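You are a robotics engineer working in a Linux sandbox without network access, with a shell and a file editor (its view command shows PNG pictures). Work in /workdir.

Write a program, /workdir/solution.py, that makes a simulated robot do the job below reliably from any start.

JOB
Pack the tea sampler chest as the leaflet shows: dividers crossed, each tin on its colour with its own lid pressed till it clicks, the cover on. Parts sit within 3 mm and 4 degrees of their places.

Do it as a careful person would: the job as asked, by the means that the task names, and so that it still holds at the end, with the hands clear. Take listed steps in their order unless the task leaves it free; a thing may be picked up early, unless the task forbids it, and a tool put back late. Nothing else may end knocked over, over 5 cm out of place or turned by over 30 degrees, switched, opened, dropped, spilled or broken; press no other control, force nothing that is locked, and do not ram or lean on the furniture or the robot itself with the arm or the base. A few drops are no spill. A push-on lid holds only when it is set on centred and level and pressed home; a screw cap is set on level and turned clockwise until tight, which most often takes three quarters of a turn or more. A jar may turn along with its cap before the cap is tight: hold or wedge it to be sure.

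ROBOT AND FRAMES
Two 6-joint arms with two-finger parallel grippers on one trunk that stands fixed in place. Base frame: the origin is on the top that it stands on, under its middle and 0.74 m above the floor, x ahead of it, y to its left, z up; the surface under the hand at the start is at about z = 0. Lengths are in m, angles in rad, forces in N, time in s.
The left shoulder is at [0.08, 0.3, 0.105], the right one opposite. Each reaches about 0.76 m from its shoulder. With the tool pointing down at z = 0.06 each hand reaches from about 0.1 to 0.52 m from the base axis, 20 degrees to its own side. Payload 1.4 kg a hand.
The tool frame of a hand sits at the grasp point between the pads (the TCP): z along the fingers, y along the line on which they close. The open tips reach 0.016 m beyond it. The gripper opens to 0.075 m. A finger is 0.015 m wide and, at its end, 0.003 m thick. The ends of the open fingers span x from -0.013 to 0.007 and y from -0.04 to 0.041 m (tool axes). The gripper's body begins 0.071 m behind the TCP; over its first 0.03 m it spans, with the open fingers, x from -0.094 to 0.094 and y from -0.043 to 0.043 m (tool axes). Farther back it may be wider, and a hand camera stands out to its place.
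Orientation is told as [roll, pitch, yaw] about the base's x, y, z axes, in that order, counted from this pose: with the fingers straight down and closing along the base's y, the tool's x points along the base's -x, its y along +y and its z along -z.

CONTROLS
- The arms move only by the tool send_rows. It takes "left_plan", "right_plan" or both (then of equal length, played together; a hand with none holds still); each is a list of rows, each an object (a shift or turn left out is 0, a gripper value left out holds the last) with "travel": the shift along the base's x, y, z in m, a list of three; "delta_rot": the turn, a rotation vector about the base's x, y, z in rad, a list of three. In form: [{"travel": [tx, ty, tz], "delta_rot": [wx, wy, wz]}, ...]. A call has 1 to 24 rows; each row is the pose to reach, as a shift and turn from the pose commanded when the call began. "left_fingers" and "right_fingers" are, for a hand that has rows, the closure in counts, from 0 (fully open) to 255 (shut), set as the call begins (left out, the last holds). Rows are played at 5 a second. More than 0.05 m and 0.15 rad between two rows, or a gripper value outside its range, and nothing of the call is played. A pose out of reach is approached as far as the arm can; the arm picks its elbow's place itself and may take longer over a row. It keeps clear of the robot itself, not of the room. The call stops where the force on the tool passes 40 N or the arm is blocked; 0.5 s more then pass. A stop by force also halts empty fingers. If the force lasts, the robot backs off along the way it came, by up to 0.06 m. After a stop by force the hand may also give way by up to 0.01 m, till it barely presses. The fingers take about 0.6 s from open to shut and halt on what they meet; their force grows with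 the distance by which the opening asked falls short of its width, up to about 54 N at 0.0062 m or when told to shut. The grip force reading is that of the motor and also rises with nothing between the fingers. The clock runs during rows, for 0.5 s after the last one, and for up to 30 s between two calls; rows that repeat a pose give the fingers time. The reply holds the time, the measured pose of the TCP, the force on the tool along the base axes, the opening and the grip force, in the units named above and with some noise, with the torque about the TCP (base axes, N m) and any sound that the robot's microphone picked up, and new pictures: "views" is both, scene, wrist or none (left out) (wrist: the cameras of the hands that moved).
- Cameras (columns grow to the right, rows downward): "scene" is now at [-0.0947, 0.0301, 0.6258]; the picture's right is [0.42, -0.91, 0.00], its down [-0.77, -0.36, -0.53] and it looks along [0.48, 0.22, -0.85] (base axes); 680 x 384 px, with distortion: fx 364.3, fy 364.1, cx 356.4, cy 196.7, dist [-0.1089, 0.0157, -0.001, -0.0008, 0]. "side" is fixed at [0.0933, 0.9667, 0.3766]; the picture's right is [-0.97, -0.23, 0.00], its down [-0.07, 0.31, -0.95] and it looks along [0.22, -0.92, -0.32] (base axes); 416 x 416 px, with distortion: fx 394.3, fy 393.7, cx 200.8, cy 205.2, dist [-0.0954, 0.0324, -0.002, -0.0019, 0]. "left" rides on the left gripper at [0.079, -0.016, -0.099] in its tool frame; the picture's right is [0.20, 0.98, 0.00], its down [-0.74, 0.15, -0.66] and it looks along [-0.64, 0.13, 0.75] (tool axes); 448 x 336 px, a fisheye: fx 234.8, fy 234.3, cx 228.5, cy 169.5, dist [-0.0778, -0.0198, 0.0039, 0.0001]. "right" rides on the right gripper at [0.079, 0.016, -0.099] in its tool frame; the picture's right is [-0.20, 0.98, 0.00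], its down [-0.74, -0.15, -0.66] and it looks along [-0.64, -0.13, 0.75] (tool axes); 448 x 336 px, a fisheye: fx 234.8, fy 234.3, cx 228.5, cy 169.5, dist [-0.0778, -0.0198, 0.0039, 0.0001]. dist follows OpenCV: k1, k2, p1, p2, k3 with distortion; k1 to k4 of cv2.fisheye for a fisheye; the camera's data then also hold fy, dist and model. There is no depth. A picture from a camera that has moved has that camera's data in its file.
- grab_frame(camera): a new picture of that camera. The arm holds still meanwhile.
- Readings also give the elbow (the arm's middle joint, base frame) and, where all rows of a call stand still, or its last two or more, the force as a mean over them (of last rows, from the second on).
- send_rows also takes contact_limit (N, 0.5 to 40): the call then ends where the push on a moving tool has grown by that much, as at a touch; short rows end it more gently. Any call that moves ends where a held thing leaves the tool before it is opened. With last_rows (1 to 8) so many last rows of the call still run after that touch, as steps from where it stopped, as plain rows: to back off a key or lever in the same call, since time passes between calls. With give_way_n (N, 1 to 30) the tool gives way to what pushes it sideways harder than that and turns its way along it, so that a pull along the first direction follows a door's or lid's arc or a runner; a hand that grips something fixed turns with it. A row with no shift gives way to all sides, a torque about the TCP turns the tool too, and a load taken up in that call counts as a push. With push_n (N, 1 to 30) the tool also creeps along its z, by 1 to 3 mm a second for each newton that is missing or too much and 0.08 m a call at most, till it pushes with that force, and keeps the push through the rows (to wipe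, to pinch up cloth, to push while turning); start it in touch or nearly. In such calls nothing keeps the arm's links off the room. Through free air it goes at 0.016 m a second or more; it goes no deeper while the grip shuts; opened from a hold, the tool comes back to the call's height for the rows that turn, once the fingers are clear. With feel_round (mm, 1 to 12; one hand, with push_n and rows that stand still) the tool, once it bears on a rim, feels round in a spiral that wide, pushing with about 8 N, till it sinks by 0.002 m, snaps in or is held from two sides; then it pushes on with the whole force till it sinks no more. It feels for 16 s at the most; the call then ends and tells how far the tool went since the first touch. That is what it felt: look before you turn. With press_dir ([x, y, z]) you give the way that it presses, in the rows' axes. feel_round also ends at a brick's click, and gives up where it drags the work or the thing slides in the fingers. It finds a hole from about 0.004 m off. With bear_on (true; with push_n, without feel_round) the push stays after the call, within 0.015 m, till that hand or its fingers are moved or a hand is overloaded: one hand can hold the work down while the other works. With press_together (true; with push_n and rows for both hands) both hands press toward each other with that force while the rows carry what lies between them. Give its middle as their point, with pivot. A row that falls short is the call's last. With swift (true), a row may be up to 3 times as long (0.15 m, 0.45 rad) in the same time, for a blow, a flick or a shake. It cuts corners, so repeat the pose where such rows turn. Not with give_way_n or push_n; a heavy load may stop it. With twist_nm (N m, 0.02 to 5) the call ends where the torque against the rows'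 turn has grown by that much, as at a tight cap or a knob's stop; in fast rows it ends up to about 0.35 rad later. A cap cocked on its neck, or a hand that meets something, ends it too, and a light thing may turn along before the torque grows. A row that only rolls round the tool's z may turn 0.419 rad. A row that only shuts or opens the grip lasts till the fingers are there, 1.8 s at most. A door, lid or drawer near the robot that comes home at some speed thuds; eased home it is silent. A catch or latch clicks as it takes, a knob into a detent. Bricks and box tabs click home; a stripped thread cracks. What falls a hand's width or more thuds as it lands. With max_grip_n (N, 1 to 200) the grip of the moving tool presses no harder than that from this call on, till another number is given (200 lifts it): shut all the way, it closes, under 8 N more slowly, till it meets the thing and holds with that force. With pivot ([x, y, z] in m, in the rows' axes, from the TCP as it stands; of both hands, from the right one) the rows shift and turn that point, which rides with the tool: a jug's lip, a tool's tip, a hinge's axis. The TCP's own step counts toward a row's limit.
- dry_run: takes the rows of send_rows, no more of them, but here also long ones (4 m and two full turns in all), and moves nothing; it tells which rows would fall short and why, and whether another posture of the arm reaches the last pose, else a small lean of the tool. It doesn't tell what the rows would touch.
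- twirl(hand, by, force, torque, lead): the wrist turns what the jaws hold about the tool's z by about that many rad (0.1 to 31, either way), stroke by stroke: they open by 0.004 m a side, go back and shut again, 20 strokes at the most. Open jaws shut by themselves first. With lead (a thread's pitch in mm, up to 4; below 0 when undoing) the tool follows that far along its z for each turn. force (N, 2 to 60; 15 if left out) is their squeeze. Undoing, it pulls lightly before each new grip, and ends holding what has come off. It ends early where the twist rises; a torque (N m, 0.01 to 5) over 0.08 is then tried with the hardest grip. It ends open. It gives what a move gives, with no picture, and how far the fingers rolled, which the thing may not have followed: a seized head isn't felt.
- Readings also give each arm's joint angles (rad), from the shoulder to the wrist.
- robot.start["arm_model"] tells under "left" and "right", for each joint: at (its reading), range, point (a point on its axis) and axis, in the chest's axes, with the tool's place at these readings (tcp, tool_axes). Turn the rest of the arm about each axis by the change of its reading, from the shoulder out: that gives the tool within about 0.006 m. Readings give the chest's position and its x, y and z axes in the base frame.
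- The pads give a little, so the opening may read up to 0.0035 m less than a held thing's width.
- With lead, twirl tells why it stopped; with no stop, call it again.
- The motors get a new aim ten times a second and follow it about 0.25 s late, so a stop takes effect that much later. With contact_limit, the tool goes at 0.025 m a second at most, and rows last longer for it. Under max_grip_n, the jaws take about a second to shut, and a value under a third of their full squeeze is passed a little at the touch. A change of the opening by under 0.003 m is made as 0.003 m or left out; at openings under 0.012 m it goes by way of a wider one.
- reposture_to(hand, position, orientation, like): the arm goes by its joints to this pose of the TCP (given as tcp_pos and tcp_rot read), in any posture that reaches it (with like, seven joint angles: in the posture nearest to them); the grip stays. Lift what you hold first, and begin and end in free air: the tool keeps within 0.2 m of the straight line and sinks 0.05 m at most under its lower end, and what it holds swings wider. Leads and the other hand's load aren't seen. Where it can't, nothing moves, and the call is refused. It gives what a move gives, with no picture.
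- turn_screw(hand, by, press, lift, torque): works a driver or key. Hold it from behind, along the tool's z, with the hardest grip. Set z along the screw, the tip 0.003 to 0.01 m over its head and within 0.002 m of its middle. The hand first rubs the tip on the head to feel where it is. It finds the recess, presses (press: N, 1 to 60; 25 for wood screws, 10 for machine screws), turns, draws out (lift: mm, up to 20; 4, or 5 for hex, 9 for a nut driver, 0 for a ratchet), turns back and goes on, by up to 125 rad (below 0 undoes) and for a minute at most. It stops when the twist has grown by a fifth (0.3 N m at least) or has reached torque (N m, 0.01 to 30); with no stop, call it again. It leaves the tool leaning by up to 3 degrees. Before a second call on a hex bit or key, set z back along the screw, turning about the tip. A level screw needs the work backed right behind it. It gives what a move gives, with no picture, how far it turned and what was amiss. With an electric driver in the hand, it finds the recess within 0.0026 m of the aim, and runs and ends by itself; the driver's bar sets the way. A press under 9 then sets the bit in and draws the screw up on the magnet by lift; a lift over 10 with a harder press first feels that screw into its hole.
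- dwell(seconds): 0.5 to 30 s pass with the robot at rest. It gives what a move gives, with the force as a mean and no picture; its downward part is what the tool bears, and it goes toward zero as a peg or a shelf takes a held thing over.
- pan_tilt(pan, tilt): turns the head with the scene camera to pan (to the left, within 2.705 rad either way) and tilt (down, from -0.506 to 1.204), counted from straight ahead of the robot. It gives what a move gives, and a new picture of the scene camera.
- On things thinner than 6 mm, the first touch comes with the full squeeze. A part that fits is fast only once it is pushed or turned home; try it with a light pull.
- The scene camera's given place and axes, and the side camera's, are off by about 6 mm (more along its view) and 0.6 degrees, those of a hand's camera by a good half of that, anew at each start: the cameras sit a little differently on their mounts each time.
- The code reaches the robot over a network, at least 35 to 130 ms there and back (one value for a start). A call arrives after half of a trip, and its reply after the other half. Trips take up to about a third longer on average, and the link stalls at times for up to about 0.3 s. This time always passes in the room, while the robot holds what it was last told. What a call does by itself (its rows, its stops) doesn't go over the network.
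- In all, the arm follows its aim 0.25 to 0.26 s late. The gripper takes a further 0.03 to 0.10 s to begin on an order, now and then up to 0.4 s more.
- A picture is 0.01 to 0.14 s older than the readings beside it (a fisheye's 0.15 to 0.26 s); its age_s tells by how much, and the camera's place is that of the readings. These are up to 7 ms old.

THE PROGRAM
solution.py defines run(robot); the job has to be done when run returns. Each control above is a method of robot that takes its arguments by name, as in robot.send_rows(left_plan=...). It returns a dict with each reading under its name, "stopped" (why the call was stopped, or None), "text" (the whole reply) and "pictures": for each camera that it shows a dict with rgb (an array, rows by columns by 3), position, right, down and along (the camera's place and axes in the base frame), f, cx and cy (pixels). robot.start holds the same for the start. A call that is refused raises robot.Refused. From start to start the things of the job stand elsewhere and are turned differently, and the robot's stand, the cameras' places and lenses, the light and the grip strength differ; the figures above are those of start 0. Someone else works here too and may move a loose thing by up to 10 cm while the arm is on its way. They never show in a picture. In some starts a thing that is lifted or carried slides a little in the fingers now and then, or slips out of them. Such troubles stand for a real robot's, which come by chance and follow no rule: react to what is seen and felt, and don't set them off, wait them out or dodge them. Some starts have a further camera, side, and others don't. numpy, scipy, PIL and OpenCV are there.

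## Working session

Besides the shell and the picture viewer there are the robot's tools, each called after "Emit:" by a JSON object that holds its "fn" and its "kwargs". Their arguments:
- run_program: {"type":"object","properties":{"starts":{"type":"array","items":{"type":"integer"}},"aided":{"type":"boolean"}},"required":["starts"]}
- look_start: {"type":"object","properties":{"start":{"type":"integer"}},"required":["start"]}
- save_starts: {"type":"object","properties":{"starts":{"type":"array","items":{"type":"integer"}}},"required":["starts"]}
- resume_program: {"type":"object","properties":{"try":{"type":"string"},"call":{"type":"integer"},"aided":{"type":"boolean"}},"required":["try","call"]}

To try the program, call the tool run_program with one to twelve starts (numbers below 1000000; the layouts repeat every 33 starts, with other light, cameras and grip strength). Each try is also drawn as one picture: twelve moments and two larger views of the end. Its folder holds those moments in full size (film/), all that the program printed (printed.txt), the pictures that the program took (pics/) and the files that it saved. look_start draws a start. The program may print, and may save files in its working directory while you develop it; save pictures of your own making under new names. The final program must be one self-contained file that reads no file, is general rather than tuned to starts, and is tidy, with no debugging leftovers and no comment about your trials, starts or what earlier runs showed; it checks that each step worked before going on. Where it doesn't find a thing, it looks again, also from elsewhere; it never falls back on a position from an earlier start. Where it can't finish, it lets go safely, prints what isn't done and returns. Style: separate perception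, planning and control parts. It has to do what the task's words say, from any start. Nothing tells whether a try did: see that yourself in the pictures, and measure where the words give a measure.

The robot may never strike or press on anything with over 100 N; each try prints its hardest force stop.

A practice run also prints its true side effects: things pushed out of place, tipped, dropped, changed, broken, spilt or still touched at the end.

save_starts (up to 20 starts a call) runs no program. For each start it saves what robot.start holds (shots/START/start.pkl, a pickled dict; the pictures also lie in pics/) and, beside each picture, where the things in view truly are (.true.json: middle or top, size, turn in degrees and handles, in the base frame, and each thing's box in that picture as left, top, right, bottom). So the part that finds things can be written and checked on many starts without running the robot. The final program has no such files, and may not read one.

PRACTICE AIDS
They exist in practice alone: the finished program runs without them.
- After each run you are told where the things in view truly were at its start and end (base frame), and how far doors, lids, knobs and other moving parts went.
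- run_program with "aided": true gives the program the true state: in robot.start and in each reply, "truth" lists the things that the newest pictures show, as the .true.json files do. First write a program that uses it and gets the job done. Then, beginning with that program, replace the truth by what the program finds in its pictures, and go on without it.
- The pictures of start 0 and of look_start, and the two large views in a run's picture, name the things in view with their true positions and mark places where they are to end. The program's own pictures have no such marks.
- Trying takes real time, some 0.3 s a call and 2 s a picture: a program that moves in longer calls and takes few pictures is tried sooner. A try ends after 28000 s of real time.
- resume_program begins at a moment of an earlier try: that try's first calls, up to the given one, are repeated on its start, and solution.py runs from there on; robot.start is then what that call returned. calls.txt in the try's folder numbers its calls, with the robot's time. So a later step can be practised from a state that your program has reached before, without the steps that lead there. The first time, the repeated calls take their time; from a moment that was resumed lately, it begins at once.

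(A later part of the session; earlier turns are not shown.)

Emit:
{"fn": "run_program", "kwargs": {"starts": [0,3,4,7,8,22,24,25,26,31]}}

```text
start 0: the program ran to its end; ended at 13 s after 5 calls; force stops 0; side effects: none; picture: runs/011_start0/film.png
truly, at the start (base frame, m): sampler chest middle [0.388, 0.226, 0.021], turned -175.0 degrees; dark divider middle [0.194, 0.392, 0.025], turned -77.0 degrees; pale divider middle [0.245, 0.403, 0.025], turned -77.0 degrees; red tea tin middle [0.313, 0.021, 0.029], turned -108.0 degrees; yellow tea tin middle [0.114, 0.123, 0.029], turned -78.0 degrees; green tea tin middle [0.506, -0.082, 0.029], turned -102.0 degrees; blue tea tin middle [0.213, 0.045, 0.029], turned -101.0 degrees; chest cover middle [0.426, 0.446, 0.035], turned 93.0 degrees; red tin lid middle [0.41, 0.062, 0.008], turned 56.0 degrees; yellow tin lid middle [0.401, -0.082, 0.008], turned 84.0 degrees; green tin lid middle [0.217, -0.045, 0.008], turned 137.0 degrees; blue tin lid middle [0.208, -0.152, 0.008], turned -8.0 degrees; divider block middle [0.22, 0.398, 0.01], turned -77.0 degrees; leaflet middle [0.631, 0.185, 0.133], turned -92.0 degrees
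truly, at the end (base frame, m): sampler chest middle [0.388, 0.226, 0.021], turned -175.0 degrees; dark divider middle [0.194, 0.392, 0.025], turned -77.0 degrees; pale divider middle [0.245, 0.403, 0.025], turned -77.0 degrees; red tea tin middle [0.313, 0.021, 0.029], turned -108.0 degrees; yellow tea tin middle [0.114, 0.123, 0.029], turned -78.0 degrees; green tea tin middle [0.506, -0.082, 0.029], turned -102.0 degrees; blue tea tin middle [0.213, 0.045, 0.029], turned -101.0 degrees; chest cover middle [0.426, 0.446, 0.035], turned 93.0 degrees; red tin lid middle [0.41, 0.062, 0.008], turned 56.0 degrees; yellow tin lid middle [0.401, -0.082, 0.008], turned 84.0 degrees; green tin lid middle [0.217, -0.045, 0.008], turned 137.0 degrees; blue tin lid middle [0.208, -0.152, 0.008], turned -8.0 degrees; divider block middle [0.22, 0.398, 0.01], turned -77.0 degrees

start 3: the program ran to its end; ended at 13 s after 5 calls; force stops 0; side effects: none; picture: runs/011_start3/film.png
truly, at the start (base frame, m): sampler chest middle [0.333, -0.156, 0.021], turned -110.0 degrees; dark divider middle [0.138, 0.009, 0.025], turned -100.0 degrees; pale divider middle [0.189, -0.001, 0.025], turned -100.0 degrees; red tea tin middle [0.154, -0.15, 0.029], turned -18.0 degrees; yellow tea tin middle [0.166, -0.239, 0.029], turned 105.0 degrees; green tea tin middle [0.261, -0.351, 0.029], turned 143.0 degrees; blue tea tin middle [0.386, -0.438, 0.029], turned -3.0 degrees; chest cover middle [0.399, 0.091, 0.035], turned -89.0 degrees; red tin lid middle [0.454, -0.308, 0.008], turned 166.0 degrees; yellow tin lid middle [0.371, -0.532, 0.008], turned 92.0 degrees; green tin lid middle [0.066, -0.51, 0.008], turned 155.0 degrees; blue tin lid middle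 [0.28, -0.446, 0.008], turned 75.0 degrees; leaflet middle [0.62, -0.15, 0.133], turned -91.0 degrees; divider block middle [0.163, 0.004, 0.01], turned -100.0 degrees
truly, at the end (base frame, m): sampler chest middle [0.333, -0.156, 0.021], turned -110.0 degrees; dark divider middle [0.138, 0.009, 0.025], turned -100.0 degrees; pale divider middle [0.189, -0.001, 0.025], turned -100.0 degrees; red tea tin middle [0.154, -0.15, 0.029], turned -18.0 degrees; yellow tea tin middle [0.166, -0.239, 0.029], turned 105.0 degrees; green tea tin middle [0.261, -0.351, 0.029], turned 143.0 degrees; blue tea tin middle [0.386, -0.438, 0.029], turned -3.0 degrees; chest cover middle [0.399, 0.091, 0.035], turned -89.0 degrees; red tin lid middle [0.454, -0.308, 0.008], turned 166.0 degrees; yellow tin lid middle [0.371, -0.532, 0.008], turned 92.0 degrees; green tin lid middle [0.066, -0.51, 0.008], turned 155.0 degrees; blue tin lid middle [0.28, -0.446, 0.008], turned 75.0 degrees; divider block middle [0.163, 0.004, 0.01], turned -100.0 degrees; leaflet middle [0.62, -0.15, 0.133], turned -91.0 degrees

start 4: the program ran to its end; ended at 13 s after 5 calls; force stops 0; side effects: none; picture: runs/011_start4/film.png
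truly, at the start (base frame, m): sampler chest middle [0.285, 0.113, 0.021], turned -86.0 degrees; dark divider middle [0.171, 0.279, 0.025], turned -88.0 degrees; pale divider middle [0.223, 0.281, 0.025], turned -88.0 degrees; red tea tin middle [0.352, -0.053, 0.029], turned -29.0 degrees; yellow tea tin middle [0.402, -0.141, 0.029], turned -156.0 degrees; green tea tin middle [0.151, -0.042, 0.029], turned -91.0 degrees; blue tea tin middle [0.011, -0.131, 0.029], turned 159.0 degrees; chest cover middle [0.335, 0.344, 0.035], turned -90.0 degrees; red tin lid middle [0.078, 0.118, 0.008], turned 124.0 degrees; yellow tin lid middle [0.213, -0.119, 0.008], turned 83.0 degrees; green tin lid middle [0.428, -0.24, 0.008], turned 109.0 degrees; blue tin lid middle [0.333, -0.31, 0.008], turned 176.0 degrees; divider block middle [0.197, 0.28, 0.01], turned -88.0 degrees; leaflet middle [0.572, 0.061, 0.133], turned -93.0 degrees
truly, at the end (base frame, m): sampler chest middle [0.285, 0.113, 0.021], turned -86.0 degrees; dark divider middle [0.171, 0.279, 0.025], turned -88.0 degrees; pale divider middle [0.223, 0.281, 0.025], turned -88.0 degrees; red tea tin middle [0.352, -0.053, 0.029], turned -29.0 degrees; yellow tea tin middle [0.402, -0.141, 0.029], turned -156.0 degrees; green tea tin middle [0.151, -0.042, 0.029], turned -91.0 degrees; blue tea tin middle [0.011, -0.131, 0.029], turned 159.0 degrees; chest cover middle [0.335, 0.344, 0.035], turned -90.0 degrees; red tin lid middle [0.078, 0.118, 0.008], turned 124.0 degrees; yellow tin lid middle [0.213, -0.119, 0.008], turned 83.0 degrees; green tin lid middle [0.428, -0.24, 0.008], turned 109.0 degrees; blue tin lid middle [0.333, -0.31, 0.008], turned 176.0 degrees; divider block middle [0.197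, 0.28, 0.01], turned -88.0 degrees; leaflet middle [0.572, 0.061, 0.133], turned -93.0 degrees

start 7: the program ran to its end; ended at 13 s after 5 calls; force stops 0; side effects: none; picture: runs/011_start7/film.png
truly, at the start (base frame, m): sampler chest middle [0.328, 0.217, 0.021], turned -6.0 degrees; dark divider middle [0.159, 0.408, 0.025], turned -104.0 degrees; pale divider middle [0.209, 0.395, 0.025], turned -104.0 degrees; red tea tin middle [0.538, -0.073, 0.029], turned -53.0 degrees; yellow tea tin middle [0.136, 0.217, 0.029], turned 36.0 degrees; green tea tin middle [0.384, -0.165, 0.029], turned 143.0 degrees; blue tea tin middle [0.273, -0.235, 0.029], turned 41.0 degrees; chest cover middle [0.339, 0.422, 0.035], turned -79.0 degrees; red tin lid middle [0.123, 0.084, 0.008], turned -123.0 degrees; yellow tin lid middle [0.126, -0.038, 0.008], turned 150.0 degrees; green tin lid middle [0.254, -0.091, 0.008], turned -89.0 degrees; blue tin lid middle [0.41, 0.006, 0.008], turned 63.0 degrees; leaflet middle [0.562, 0.283, 0.133], turned -87.0 degrees; divider block middle [0.184, 0.401, 0.01], turned -104.0 degrees
truly, at the end (base frame, m): sampler chest middle [0.328, 0.217, 0.021], turned -6.0 degrees; dark divider middle [0.159, 0.408, 0.025], turned -104.0 degrees; pale divider middle [0.209, 0.395, 0.025], turned -104.0 degrees; red tea tin middle [0.538, -0.073, 0.029], turned -53.0 degrees; yellow tea tin middle [0.136, 0.217, 0.029], turned 36.0 degrees; green tea tin middle [0.384, -0.165, 0.029], turned 143.0 degrees; blue tea tin middle [0.273, -0.235, 0.029], turned 41.0 degrees; chest cover middle [0.339, 0.422, 0.035], turned -79.0 degrees; red tin lid middle [0.123, 0.084, 0.008], turned -123.0 degrees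; yellow tin lid middle [0.126, -0.038, 0.008], turned 150.0 degrees; green tin lid middle [0.254, -0.091, 0.008], turned -89.0 degrees; blue tin lid middle [0.41, 0.006, 0.008], turned 63.0 degrees; divider block middle [0.184, 0.401, 0.01], turned -104.0 degrees

start 8: the program ran to its end; ended at 13 s after 5 calls; force stops 0; side effects: none; picture: runs/011_start8/film.png
truly, at the start (base frame, m): sampler chest middle [0.317, 0.211, 0.021], turned -89.0 degrees; dark divider middle [0.229, 0.446, 0.025], turned -91.0 degrees; pale divider middle [0.281, 0.445, 0.025], turned -91.0 degrees; red tea tin middle [0.048, -0.102, 0.029], turned -59.0 degrees; yellow tea tin middle [0.236, 0.031, 0.029], turned -7.0 degrees; green tea tin middle [0.154, 0.315, 0.029], turned 64.0 degrees; blue tea tin middle [0.34, -0.273, 0.029], turned -21.0 degrees; chest cover middle [0.401, 0.44, 0.035], turned 100.0 degrees; red tin lid middle [0.445, -0.153, 0.008], turned 119.0 degrees; yellow tin lid middle [0.259, -0.086, 0.008], turned -106.0 degrees; green tin lid middle [0.346, 0.012, 0.008], turned 175.0 degrees; blue tin lid middle [0.458, 0.258, 0.008], turned 102.0 degrees; divider block middle [0.255, 0.445, 0.01], turned -91.0 degrees; leaflet middle [0.627, 0.248, 0.133], turned -89.0 degrees
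truly, at the end (base frame, m): sampler chest middle [0.317, 0.211, 0.021], turned -89.0 degrees; dark divider middle [0.229, 0.446, 0.025], turned -91.0 degrees; pale divider middle [0.281, 0.445, 0.025], turned -91.0 degrees; red tea tin middle [0.048, -0.102, 0.029], turned -59.0 degrees; yellow tea tin middle [0.236, 0.031, 0.029], turned -7.0 degrees; green tea tin middle [0.154, 0.315, 0.029], turned 64.0 degrees; blue tea tin middle [0.34, -0.273, 0.029], turned -21.0 degrees; chest cover middle [0.401, 0.44, 0.035], turned 100.0 degrees; red tin lid middle [0.445, -0.153, 0.008], turned 119.0 degrees; yellow tin lid middle [0.259, -0.086, 0.008], turned -106.0 degrees; green tin lid middle [0.346, 0.012, 0.008], turned 175.0 degrees; blue tin lid middle [0.458, 0.258, 0.008], turned 102.0 degrees; divider block middle [0.255, 0.445, 0.01], turned -91.0 degrees

start 22: the program ran to its end; ended at 13 s after 5 calls; force stops 0; side effects: none; picture: runs/011_start22/film.png
truly, at the start (base frame, m): sampler chest middle [0.201, 0.175, 0.021], turned -12.0 degrees; dark divider middle [0.157, 0.407, 0.025], turned -111.0 degrees; pale divider middle [0.205, 0.389, 0.025], turned -111.0 degrees; red tea tin middle [0.262, -0.213, 0.029], turned 125.0 degrees; yellow tea tin middle [0.26, -0.063, 0.029], turned -32.0 degrees; green tea tin middle [0.356, 0.294, 0.029], turned -16.0 degrees; blue tea tin middle [0.061, 0.09, 0.029], turned -95.0 degrees; chest cover middle [0.362, 0.507, 0.035], turned 146.0 degrees; red tin lid middle [0.367, 0.132, 0.008], turned 171.0 degrees; yellow tin lid middle [0.138, 0.001, 0.008], turned 41.0 degrees; green tin lid middle [0.028, -0.124, 0.008], turned 161.0 degrees; blue tin lid middle [0.405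, -0.022, 0.008], turned 161.0 degrees; leaflet middle [0.581, 0.118, 0.133], turned -83.0 degrees; divider block middle [0.181, 0.398, 0.01], turned -111.0 degrees
truly, at the end (base frame, m): sampler chest middle [0.201, 0.175, 0.021], turned -12.0 degrees; dark divider middle [0.157, 0.407, 0.025], turned -111.0 degrees; pale divider middle [0.205, 0.389, 0.025], turned -111.0 degrees; red tea tin middle [0.262, -0.213, 0.029], turned 125.0 degrees; yellow tea tin middle [0.26, -0.063, 0.029], turned -32.0 degrees; green tea tin middle [0.356, 0.294, 0.029], turned -16.0 degrees; blue tea tin middle [0.061, 0.09, 0.029], turned -95.0 degrees; chest cover middle [0.362, 0.507, 0.035], turned 146.0 degrees; red tin lid middle [0.367, 0.132, 0.008], turned 171.0 degrees; yellow tin lid middle [0.138, 0.001, 0.008], turned 41.0 degrees; green tin lid middle [0.028, -0.124, 0.008], turned 161.0 degrees; blue tin lid middle [0.405, -0.022, 0.008], turned 161.0 degrees; divider block middle [0.181, 0.398, 0.01], turned -111.0 degrees; leaflet middle [0.581, 0.118, 0.133], turned -83.0 degrees

start 24: the program ran to its end; ended at 13 s after 5 calls; force stops 0; side effects: none; picture: runs/011_start24/film.png
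truly, at the start (base frame, m): sampler chest middle [0.361, 0.358, 0.021], turned 173.0 degrees; dark divider middle [0.122, 0.424, 0.025], turned -86.0 degrees; pale divider middle [0.174, 0.427, 0.025], turned -86.0 degrees; red tea tin middle [0.302, 0.21, 0.029], turned -146.0 degrees; yellow tea tin middle [0.182, 0.263, 0.029], turned -76.0 degrees; green tea tin middle [0.14, 0.112, 0.029], turned -13.0 degrees; blue tea tin middle [0.431, 0.102, 0.029], turned -98.0 degrees; chest cover middle [0.387, 0.541, 0.035], turned -95.0 degrees; red tin lid middle [0.466, 0.201, 0.008], turned -95.0 degrees; yellow tin lid middle [0.383, -0.039, 0.008], turned 26.0 degrees; green tin lid middle [0.099, 0.019, 0.008], turned -103.0 degrees; blue tin lid middle [0.302, 0.119, 0.008], turned -88.0 degrees; leaflet middle [0.611, 0.403, 0.133], turned -89.0 degrees; divider block middle [0.148, 0.426, 0.01], turned -86.0 degrees
truly, at the end (base frame, m): sampler chest middle [0.361, 0.358, 0.021], turned 173.0 degrees; dark divider middle [0.122, 0.424, 0.025], turned -86.0 degrees; pale divider middle [0.174, 0.427, 0.025], turned -86.0 degrees; red tea tin middle [0.302, 0.21, 0.029], turned -146.0 degrees; yellow tea tin middle [0.182, 0.263, 0.029], turned -76.0 degrees; green tea tin middle [0.14, 0.112, 0.029], turned -13.0 degrees; blue tea tin middle [0.431, 0.102, 0.029], turned -98.0 degrees; chest cover middle [0.387, 0.541, 0.035], turned -95.0 degrees; red tin lid middle [0.466, 0.201, 0.008], turned -95.0 degrees; yellow tin lid middle [0.383, -0.039, 0.008], turned 26.0 degrees; green tin lid middle [0.099, 0.019, 0.008], turned -103.0 degrees; blue tin lid middle [0.302, 0.119, 0.008], turned -88.0 degrees; divider block middle [0.148, 0.426, 0.01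], turned -86.0 degrees

start 25: the program ran to its end; ended at 13 s after 5 calls; force stops 0; side effects: none; picture: runs/011_start25/film.png
truly, at the start (base frame, m): sampler chest middle [0.303, -0.05, 0.021], turned -87.0 degrees; dark divider middle [0.119, 0.116, 0.025], turned -114.0 degrees; pale divider middle [0.166, 0.094, 0.025], turned -114.0 degrees; red tea tin middle [0.283, -0.218, 0.029], turned 54.0 degrees; yellow tea tin middle [0.381, -0.23, 0.029], turned 145.0 degrees; green tea tin middle [0.306, -0.408, 0.029], turned 107.0 degrees; blue tea tin middle [0.418, -0.357, 0.029], turned -26.0 degrees; chest cover middle [0.385, 0.202, 0.035], turned -101.0 degrees; red tin lid middle [0.455, -0.063, 0.008], turned -96.0 degrees; yellow tin lid middle [0.14, -0.422, 0.008], turned -3.0 degrees; green tin lid middle [0.134, -0.124, 0.008], turned 135.0 degrees; blue tin lid middle [0.174, -0.279, 0.008], turned 35.0 degrees; leaflet middle [0.617, -0.09, 0.133], turned -94.0 degrees; divider block middle [0.143, 0.105, 0.01], turned -114.0 degrees
truly, at the end (base frame, m): sampler chest middle [0.303, -0.05, 0.021], turned -87.0 degrees; dark divider middle [0.119, 0.116, 0.025], turned -114.0 degrees; pale divider middle [0.166, 0.094, 0.025], turned -114.0 degrees; red tea tin middle [0.283, -0.218, 0.029], turned 54.0 degrees; yellow tea tin middle [0.381, -0.23, 0.029], turned 145.0 degrees; green tea tin middle [0.306, -0.408, 0.029], turned 107.0 degrees; blue tea tin middle [0.418, -0.357, 0.029], turned -26.0 degrees; chest cover middle [0.385, 0.202, 0.035], turned -101.0 degrees; red tin lid middle [0.455, -0.063, 0.008], turned -96.0 degrees; yellow tin lid middle [0.14, -0.422, 0.008], turned -3.0 degrees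; green tin lid middle [0.134, -0.124, 0.008], turned 135.0 degrees; blue tin lid middle [0.174, -0.279, 0.008], turned 35.0 degrees; divider block middle [0.143, 0.105, 0.01], turned -114.0 degrees; leaflet middle [0.617, -0.09, 0.133], turned -94.0 degrees

start 26: the program ran to its end; ended at 13 s after 5 calls; force stops 0; side effects: none; picture: runs/011_start26/film.png
truly, at the start (base frame, m): sampler chest middle [0.312, -0.134, 0.021], turned -92.0 degrees; dark divider middle [0.177, 0.089, 0.025], turned -105.0 degrees; pale divider middle [0.227, 0.076, 0.025], turned -105.0 degrees; red tea tin middle [0.254, -0.474, 0.029], turned -137.0 degrees; yellow tea tin middle [0.346, -0.375, 0.029], turned -117.0 degrees; green tea tin middle [0.474, -0.133, 0.029], turned -179.0 degrees; blue tea tin middle [0.159, -0.247, 0.029], turned 102.0 degrees; chest cover middle [0.416, 0.074, 0.035], turned -100.0 degrees; red tin lid middle [0.161, -0.082, 0.008], turned -86.0 degrees; yellow tin lid middle [0.127, -0.551, 0.008], turned 82.0 degrees; green tin lid middle [0.483, -0.398, 0.008], turned -110.0 degrees; blue tin lid middle [0.068, -0.466, 0.008], turned -152.0 degrees; leaflet middle [0.635, -0.12, 0.133], turned -87.0 degrees; divider block middle [0.202, 0.083, 0.01], turned -105.0 degrees
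truly, at the end (base frame, m): sampler chest middle [0.312, -0.134, 0.021], turned -92.0 degrees; dark divider middle [0.177, 0.089, 0.025], turned -105.0 degrees; pale divider middle [0.227, 0.076, 0.025], turned -105.0 degrees; red tea tin middle [0.254, -0.474, 0.029], turned -137.0 degrees; yellow tea tin middle [0.346, -0.375, 0.029], turned -117.0 degrees; green tea tin middle [0.474, -0.133, 0.029], turned -179.0 degrees; blue tea tin middle [0.159, -0.247, 0.029], turned 102.0 degrees; chest cover middle [0.416, 0.074, 0.035], turned -100.0 degrees; red tin lid middle [0.161, -0.082, 0.008], turned -86.0 degrees; yellow tin lid middle [0.127, -0.551, 0.008], turned 82.0 degrees; green tin lid middle [0.483, -0.398, 0.008], turned -110.0 degrees; blue tin lid middle [0.068, -0.466, 0.008], turned -152.0 degrees; divider block middle [0.202, 0.083, 0.01], turned -105.0 degrees; leaflet middle [0.635, -0.12, 0.133], turned -87.0 degrees

start 31: the program ran to its end; ended at 13 s after 5 calls; force stops 0; side effects: none; picture: runs/011_start31/film.png
truly, at the start (base frame, m): sampler chest middle [0.371, 0.144, 0.021], turned 171.0 degrees; dark divider middle [0.156, 0.339, 0.025], turned -81.0 degrees; pale divider middle [0.207, 0.347, 0.025], turned -81.0 degrees; red tea tin middle [0.036, -0.093, 0.029], turned 3.0 degrees; yellow tea tin middle [0.187, 0.215, 0.029], turned 172.0 degrees; green tea tin middle [0.308, -0.058, 0.029], turned -154.0 degrees; blue tea tin middle [0.16, 0.014, 0.029], turned -13.0 degrees; chest cover middle [0.38, 0.381, 0.035], turned -178.0 degrees; red tin lid middle [0.351, -0.165, 0.008], turned 76.0 degrees; yellow tin lid middle [0.181, -0.068, 0.008], turned -73.0 degrees; green tin lid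 middle [0.294, -0.295, 0.008], turned 108.0 degrees; blue tin lid middle [0.442, -0.106, 0.008], turned 70.0 degrees; leaflet middle [0.605, 0.207, 0.133], turned -82.0 degrees; divider block middle [0.181, 0.343, 0.01], turned -81.0 degrees
truly, at the end (base frame, m): sampler chest middle [0.371, 0.144, 0.021], turned 171.0 degrees; dark divider middle [0.156, 0.339, 0.025], turned -81.0 degrees; pale divider middle [0.207, 0.347, 0.025], turned -81.0 degrees; red tea tin middle [0.036, -0.093, 0.029], turned 3.0 degrees; yellow tea tin middle [0.187, 0.215, 0.029], turned 172.0 degrees; green tea tin middle [0.308, -0.058, 0.029], turned -154.0 degrees; blue tea tin middle [0.16, 0.014, 0.029], turned -13.0 degrees; chest cover middle [0.38, 0.381, 0.035], turned -178.0 degrees; red tin lid middle [0.351, -0.165, 0.008], turned 76.0 degrees; yellow tin lid middle [0.181, -0.068, 0.008], turned -73.0 degrees; green tin lid middle [0.294, -0.295, 0.008], turned 108.0 degrees; blue tin lid middle [0.442, -0.106, 0.008], turned 70.0 degrees; divider block middle [0.181, 0.343, 0.01], turned -81.0 degrees
```

```bash
cd /workdir; ls; wc -l src/* tools/*; cat src/a_geometry.py
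```

```text
pics
runs
shots
solution.py
src
start0
tmp
tools
   232 src/a_geometry.py
   198 src/b_models.py
   367 src/c_vision.py
   166 src/d_world.py
    10 tools/build.py
    37 tools/dv.py
    69 tools/exlib.py
    55 tools/geom.py
    14 tools/mont.py
   961 tools/sol.py
    11 tools/tab.py
    51 tools/vis.py
     6 tools/zoom.py
  2177 total
"""Packs the tea sampler chest: dividers, tins, lids and cover, in the leaflet's order.

The file has five parts: geometry, the models of the robot and the things, perception,
planning and control.  Lengths are in metres, angles in radians, poses are 4 x 4 matrices.
"""
import itertools
from dataclasses import dataclass, field

import cv2
import numpy as np
from scipy.linalg import block_diag
from scipy.ndimage import gaussian_filter1d, maximum_filter1d, uniform_filter1d
from scipy.spatial import ConvexHull
from scipy.spatial.transform import Rotation

# ======================================================================================
# Geometry
# ======================================================================================

MM = 1e-3
DEG = np.pi / 180


def rigid(rotation=None, position=(0, 0, 0)):
    pose = np.eye(4)
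    if rotation is not None:
        pose[:3, :3] = rotation
    pose[:3, 3] = position
    return pose


def shift(x=0.0, y=0.0, z=0.0):
    return rigid(None, (x, y, z))


def turn(axis, angle):
    """A pure turn about the x (0), y (1) or z (2) axis."""
    pose = np.eye(4)
    i, j = (axis + 1) % 3, (axis + 2) % 3
    pose[i, i] = pose[j, j] = np.cos(angle)
    pose[j, i] = np.sin(angle)
    pose[i, j] = -pose[j, i]
    return pose


def upright(x, y, z=0.0, yaw=0.0):
    return shift(x, y, z) @ turn(2, yaw)


def inverse(pose):
    return rigid(pose[:3, :3].T, -pose[:3, :3].T @ pose[:3, 3])


def carry(pose, points):
    return np.asarray(points) @ pose[:3, :3].T + pose[:3, 3]


def rotvec(rotation):
    return Rotation.from_matrix(rotation[:3, :3]).as_rotvec()


def from_twist(twist):
    return rigid(Rotation.from_rotvec(twist[3:]).as_matrix(), twist[:3])


def to_twist(pose):
    return np.r_[pose[:3, 3], rotvec(pose)]


def difference(goal, pose):
    """Shift and turn, along the parent's axes, that bring pose to goal."""
    return np.r_[goal[:3, 3] - pose[:3, 3], rotvec(goal[:3, :3] @ pose[:3, :3].T)]


def displaced(pose, step):
    """The pose after a shift and a turn along the parent's axes."""
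    return rigid(Rotation.from_rotvec(step[3:]).as_matrix() @ pose[:3, :3], pose[:3, 3] + step[:3])


def yaw_of(pose):
    return np.arctan2(pose[1, 0], pose[0, 0])


def lean_of(pose):
    return np.arccos(np.clip(pose[2, 2], -1, 1))


def wrap(angle, period=2 * np.pi):
    return (angle + period / 2) % period - period / 2


def norm(vectors):
    return np.linalg.norm(vectors, axis=-1)


def unit(vectors):
    return vectors / (norm(vectors)[..., None] + 1e-12)


class Hull:
    """A convex solid, given by its corners."""

    def __init__(self, corners, material, edged=True):
        self.corners = np.array(corners, float)
        self.material = self.top = material
        self.planes = np.unique(ConvexHull(self.corners).equations.round(7), axis=0)
        self.samples = self._edge_samples() if edged else None

    def _edge_samples(self):
        on_face = np.abs(self.corners @ self.planes[:, :3].T + self.planes[:, 3]) < 1e-6
        rows = []
        for i, j in itertools.combinations(range(len(self.corners)), 2):
            faces = np.flatnonzero(on_face[i] & on_face[j])
            if len(faces) >= 2:
                a, b = self.corners[i], self.corners[j]
                count = max(1, int(norm(b - a) / (2.5 * MM)))
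                rows += [np.r_[a + (b - a) * (k + 0.5) / count, unit(b - a), faces[:2]]
                         for k in range(count)]
        return np.array(rows)

    def edges(self, eye):
        """Points and tangents on the edges that face the eye."""
        if self.samples is None:
            return np.zeros((0, 3)), np.zeros((0, 3))
        facing = self.planes[:, :3] @ eye + self.planes[:, 3] > 0
        front = facing[self.samples[:, 6:].astype(int)].any(1)
        return self.samples[front, :3], self.samples[front, 3:6]

    def hit(self, eye, rays):
        """Distance along each ray (inf for a miss) and the surface normal there."""
        rate = rays @ self.planes[:, :3].T
        rate[np.abs(rate) < 1e-9] = 1e-9
        reach = -(self.planes[:, :3] @ eye + self.planes[:, 3]) / rate
        entering = np.where(rate < 0, reach, -np.inf)
        face = entering.argmax(1)
        near = entering[np.arange(len(rays)), face]
        far = np.where(rate > 0, reach, np.inf).min(1)
        return np.where((near < far) & (near > 0), near, np.inf), self.planes[face, :3]

    def gap(self, points):
        """Signed distance of points from the solid (a lower bound near corners)."""
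        return (points @ self.planes[:, :3].T + self.planes[:, 3]).max(1)


def box(x, y, z, material, edged=True):
    """A box from three (low, high) spans in millimetres."""
    return Hull(np.array(list(itertools.product(x, y, z))) * MM, material, edged)


class Drum:
    """An upright cylinder; the sizes are given in millimetres."""

    def __init__(self, radius, z, material, top=None, at=(0, 0), edged=True):
        self.radius, self.low, self.high = radius * MM, z[0] * MM, z[1] * MM
        self.centre = np.array(at) * MM
        self.material, self.top, self.edged = material, top or material, edged
        self.corners = np.array([[*(self.centre + self.radius * np.array(side)), height]
                                 for side in itertools.product((-1, 1), repeat=2)
                                 for height in (self.low, self.high)])

    def edges(self, eye):
        if not self.edged:
            return np.zeros((0, 3)), np.zeros((0, 3))
        angles = np.linspace(0, 2 * np.pi, max(24, int(self.radius * 2800)), endpoint=False)
        radial = np.c_[np.cos(angles), np.sin(angles), 0 * angles]
        ring = radial * self.radius + [*self.centre, 0]
        tangents = np.c_[-radial[:, 1], radial[:, 0], 0 * angles]
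        points, directions = [ring + [0, 0, self.high]], [tangents]
        towards = eye[:2] - self.centre
        if self.high - self.low > MM and norm(towards) > self.radius:
            front = radial[:, :2] @ towards > self.radius
            points.append(ring[front] + [0, 0, self.low])
            directions.append(tangents[front])
            heights = np.arange(self.low + 1.5 * MM, self.high - MM, 2.5 * MM)
            for side in (-1, 1):
                angle = np.arctan2(towards[1], towards[0]) + side * np.arccos(self.radius / norm(towards))
                foot = self.centre + self.radius * np.array([np.cos(angle), np.sin(angle)])
                points.append(np.c_[np.tile(foot, (len(heights), 1)), heights])
                directions.append(np.tile([0.0, 0.0, 1.0], (len(heights), 1)))
        return np.vstack(points), np.vstack(directions)

    def hit(self, eye, rays):
        offset = eye[:2] - self.centre
        a = (rays[:, :2] ** 2).sum(1) + 1e-12
        b = rays[:, :2] @ offset
        disc = b * b - a * (offset @ offset - self.radius ** 2)
        root = np.sqrt(np.maximum(disc, 0))
        rise = np.where(np.abs(rays[:, 2]) < 1e-9, 1e-9, rays[:, 2])
        caps = np.sort(np.c_[(self.low - eye[2]) / rise, (self.high - eye[2]) / rise], 1)
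        wall = (-b - root) / a
        near, far = np.maximum(wall, caps[:, 0]), np.minimum((-b + root) / a, caps[:, 1])
        radial = np.c_[(offset + rays[:, :2] * wall[:, None]) / self.radius, 0 * a]
        normals = np.where((wall > caps[:, 0])[:, None], radial, np.c_[0 * a, 0 * a, -np.sign(rise)])
        return np.where((disc > 0) & (near < far) & (near > 0), near, np.inf), normals

    def gap(self, points):
        side = norm(points[:, :2] - self.centre) - self.radius
        cap = np.maximum(self.low - points[:, 2], points[:, 2] - self.high)
        return np.where((side > 0) & (cap > 0), np.hypot(side, cap), np.maximum(side, cap))


class Body:
    """Solids that move together; its pose is counted from its parent, or from the base."""

    def __init__(self, name, solids=(), pose=None, parent=None):
        self.name, self.solids, self.parent = name, list(solids), parent
        self.pose = np.eye(4) if pose is None else pose
        corners = np.vstack([solid.corners for solid in solids]) if solids else np.zeros((1, 3))
        self.middle = (corners.min(0) + corners.max(0)) / 2
        self.size = norm(corners - self.middle).max()

    def world(self):
        return self.pose if self.parent is None else self.parent.world() @ self.pose

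    def rides_on(self, other):
        return self is other or (self.parent is not None and self.parent.rides_on(other))

    def attach(self, parent):
        """Changes the parent and keeps the place."""
        world = self.world()
        self.parent = parent
        self.pose = world if parent is None else inverse(parent.world()) @ world

    def gap(self, points):
        local = carry(inverse(self.world()), points)
        gaps = norm(local - self.middle) - self.size
        near = gaps < 0.04
        if near.any():
            gaps[near] = np.min([solid.gap(local[near]) for solid in self.solids], axis=0)
        return gaps
```

```bash
cd /workdir; cat src/b_models.py
```

```text
# ======================================================================================
# Models: the arms, the hands and the things
# ======================================================================================

SIDES = {"left": 1, "right": -1}
TOOL_DOWN = rigid(np.diag([-1.0, 1.0, -1.0]))
OPEN_WIDTH = 0.075


class Kinematics:
    """One arm. Its angles are: swing, shoulder, elbow, wrist pitch, wrist roll, tool turn;
    all are zero with the upper arm upright, the forearm ahead and the tool down."""

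    UPPER, FORE, DROP = 0.264, np.array([0.245, 0.0, 0.06]), 0.074
    SHOULDER, TOOL = np.array([0.02, 0.0, 0.105]), np.array([0.044, 0.0, 0.1663])
    AXES = (2, 1, 1, 1, 0, 2)
    LOW = np.array([-2.5, -1.536, -1.536, -3.107, -1.536, -2.059])
    HIGH = np.array([2.5, 2.059, 1.483, -0.035, 1.536, 2.059])

    def __init__(self, side):
        self.base = np.array([0.06, 0.3 * SIDES[side], 0.0])
        self.links = [rigid(None, step) for step in (
            self.base, self.SHOULDER, (0, 0, self.UPPER), self.FORE, (0, 0, -self.DROP), (0, 0, 0))]
        self.flange = TOOL_DOWN @ rigid(None, self.TOOL)

    def frames(self, angles):
        """The frames after each joint, then the tool's."""
        frames, pose = [], np.eye(4)
        for link, axis, angle in zip(self.links, self.AXES, angles):
            pose = pose @ link @ turn(axis, angle)
            frames.append(pose)
        return frames + [pose @ self.flange]

    def forward(self, angles):
        return self.frames(angles)[-1]

    def jacobian(self, angles):
        """Shift and turn of the tool, along the base's axes, for each joint."""
        frames = self.frames(angles)
        axes = np.array([frame[:3, axis] for frame, axis in zip(frames, self.AXES)])
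        levers = frames[-1][:3, 3] - np.array([frame[:3, 3] for frame in frames[:-1]])
        return np.c_[np.cross(axes, levers), axes].T

    def solve(self, pose):
        """The angles for a tool pose, or None where the arm is too short."""
        wrist = pose[:3, 3] - pose[:3, :3] @ self.TOOL - self.base
        swing = np.arctan2(wrist[1], wrist[0])
        back = turn(2, -swing)[:3, :3]
        hand = back @ pose[:3, :3] @ TOOL_DOWN[:3, :3]
        pitch = np.arctan2(hand[0, 2], hand[2, 2])
        roll = -np.arcsin(np.clip(hand[1, 2], -1, 1))
        spin = np.arctan2(hand[1, 0], hand[1, 1])
        x, _, z = back @ wrist + self.DROP * np.array([np.sin(pitch), 0, np.cos(pitch)]) - self.SHOULDER
        span, fore = np.hypot(x, z), norm(self.FORE)
        if not 0.05 < span < self.UPPER + fore - 0.002:
            return None
        shoulder = np.arctan2(x, z) - np.arccos((span ** 2 + self.UPPER ** 2 - fore ** 2) / (2 * span * self.UPPER))
        forearm = np.arctan2(self.FORE[2], self.FORE[0]) - np.arctan2(
            z - self.UPPER * np.cos(shoulder), x - self.UPPER * np.sin(shoulder))
        return np.array([swing, shoulder, forearm - shoulder, pitch - forearm, roll, spin])

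    def room(self, angles):
        """How far the tightest joint is from its end."""
        if angles is None:
            return -1.0
        return min((angles - self.LOW).min(), (self.HIGH - angles).min())


# A finger in the tool's frame, in millimetres: z, back x, front x, inner y, outer y.
FINGER = np.array([[15.5, -4.0, 7.0, 0.07, 3.5],
                   [-0.4, -18.0, 5.4, 0.13, 5.2],
                   [-48.6, -64.0, 6.9, 3.7, 23.1],
                   [-71.0, -70.0, 6.9, 3.7, 23.2]])


def finger_solids(sign):
    def corners(row):
        z, back, front, inner, outer = row
        return [(x, sign * y, z) for x in (back, front) for y in (inner, outer)]
    return [Hull(np.array(corners(a) + corners(b)) * MM, "finger") for a, b in zip(FINGER, FINGER[1:])]


def palm_solids():
    """The gripper's rail, its motor and the camera's bracket."""
    return [box((-80, 12), (-62, 62), (-105, -66), "hidden", edged=False),
            box((-80, -5), (-35, 35), (-185, -105), "hidden", edged=False),
            box((-5, 100), (-38, 38), (-135, -85), "hidden", edged=False)]


def link_solids():
    """Rough boxes round the links that follow each joint."""
    spans = [[((-40, 55), (-45, 45), (0, 135))], [((-38, 38), (-42, 42), (-20, 290))],
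             [((-35, 275), (-36, 36), (-5, 100))], [((-35, 75), (-35, 35), (-105, 30))], [], []]
    return [[box(*span, "hidden", edged=False) for span in link] for link in spans]


def camera_mount(side):
    right, along = np.array([0.2035 * SIDES[side], 0.9791, 0]), np.array([-0.643, 0.1336 * SIDES[side], 0.7541])
    axes = Rotation.from_matrix(np.array([right, np.cross(along, right), along]).T).as_matrix()
    return rigid(axes, (0.0793, -0.016 * SIDES[side], -0.0993))


def mast_solids():
    return [Drum(46, (0, 65), "hidden", edged=False), Drum(32, (65, 150), "hidden", edged=False)]


COLOURS = ("red", "yellow", "green", "blue")
FLOOR, LEDGE, RIM = 8 * MM, 29.5 * MM, 42 * MM
SPOTS = {"red": (-32.75, 30.75), "yellow": (32.75, 30.75), "green": (-32.75, -30.75), "blue": (32.75, -30.75)}
DIVIDER_LENGTH = {"dark": 134 * MM, "pale": 126 * MM}
DIVIDER_HEIGHT = 33 * MM
TIN_HEIGHT, LID_HEIGHT = 58 * MM, 15 * MM


def frame_solids(inner, outer, z, material):
    """Four walls round a rectangle, from its inner and outer half sizes."""
    (a, b), (c, d) = inner, outer
    return [box((-c, c), (b, d), z, material), box((-c, c), (-d, -b), z, material),
            box((a, c), (-b, b), z, material), box((-c, -a), (-b, b), z, material)]


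def chest_solids():
    return (frame_solids((64.1, 60.1), (72, 68), (8, 41.5), "wood")
            + frame_solids((72, 68), (78, 74), (0.8, 29), "wood")
            + [box((-72, 72), (-68, 68), (0.8, 8), "floor", edged=False)]
            + [Drum(21, (8, 8.3), colour, at=SPOTS[colour]) for colour in COLOURS])


def cover_solids():
    return (frame_solids((73.2, 69.2), (77.7, 73.7), (0.3, 45.9), "wood")
            + [box((-73.2, 73.2), (-69.2, 69.2), (44, 45.8), "glass", edged=False),
               box((-77, 77), (-9, 9), (45.8, 48.7), "wood"), box((-9, 9), (-73, 73), (45.8, 48.7), "wood"),
               Drum(5, (48.7, 56), "brass", edged=False), Drum(11.8, (56.2, 68.2), "brass")])


def tin_solids(colour):
    return [Drum(26.45, (0.75, 45.4), colour + " label", top="steel"), Drum(25.5, (45.4, 57.8), "steel", edged=False),
            Drum(23.05, (57.9, 58.0), "tea")]


def lid_solids(colour):
    return [Drum(27.15, (0.2, 14.1), colour)]


def divider_solids(shade):
    half = DIVIDER_LENGTH[shade] / MM / 2 - 0.35
    return [box((-half, half), (-1.55, 1.55), (0.5, 32.6), shade)]


def block_solids():
    lugs = [box((x - 8, x + 8), (y + side * 2, y + side * 7), (8, 20), "block")
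            for x in (-42, 42) for y in (-26, 26) for side in (-1, 1)]
    return [box((-54.4, 54.4), (-35.7, 35.7), (0.2, 8), "block")] + lugs


def leaflet_solids():
    """Eight pictures on a board that leans back on a stand; it faces its own -y."""
    def plate(x, up, thickness, material, edged):
        corners = np.array(list(itertools.product(x, thickness, up))) * MM
        return Hull(carry(shift(0, -0.095) @ turn(0, -28 * DEG), corners), material, edged)
    panels = [plate((x - 36, x + 36), (up - 24, up + 24), (-0.5, 0), "print", False)
              for x in (-155, -52, 52, 155) for up in (60, 182)]
    stand = [(x, y, z) for x in (-195, 195) for y, z in ((-90, 0), (90, 0), (0, 170))]
    return panels + [plate((-210, 210), (0, 300), (0, 2), "paper", True),
                     Hull(np.array(stand) * MM, "hidden", edged=False)]


@dataclass(frozen=True)
class Kind:
    """What the things of one kind share: the angle after which they look the same (0 if they
    are round), their height, and how far below their top the fingertips hold them."""
    period: float
    height: float
    grip_depth: float = 0.0


LEAFLET, CHEST, BLOCK = Kind(2 * np.pi, 0.265), Kind(2 * np.pi, RIM), Kind(2 * np.pi, 0.02)
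DIVIDER, COVER = Kind(np.pi, DIVIDER_HEIGHT, 0.013), Kind(np.pi, 0.069, 0.009)
TIN, LID = Kind(0.0, TIN_HEIGHT, 0.016), Kind(0.0, LID_HEIGHT, 0.009)


class Thing(Body):
    def __init__(self, name, kind, solids, pose=None, parent=None):
        super().__init__(name, solids, pose, parent)
        self.kind, self.known = kind, False


def make_things():
    """All things by name, in the order in which they are looked for."""
    things = [Thing("chest", CHEST, chest_solids()), Thing("cover", COVER, cover_solids()),
              Thing("block", BLOCK, block_solids()), Thing("leaflet", LEAFLET, leaflet_solids())]
    things += [Thing(shade + " divider", DIVIDER, divider_solids(shade), shift(0, y, FLOOR), things[2])
               for shade, y in (("dark", -0.026), ("pale", 0.026))]
    things += [Thing(colour + " tin", TIN, tin_solids(colour)) for colour in COLOURS]
    things += [Thing(colour + " lid", LID, lid_solids(colour)) for colour in COLOURS]
    return {thing.name: thing for thing in things}
```

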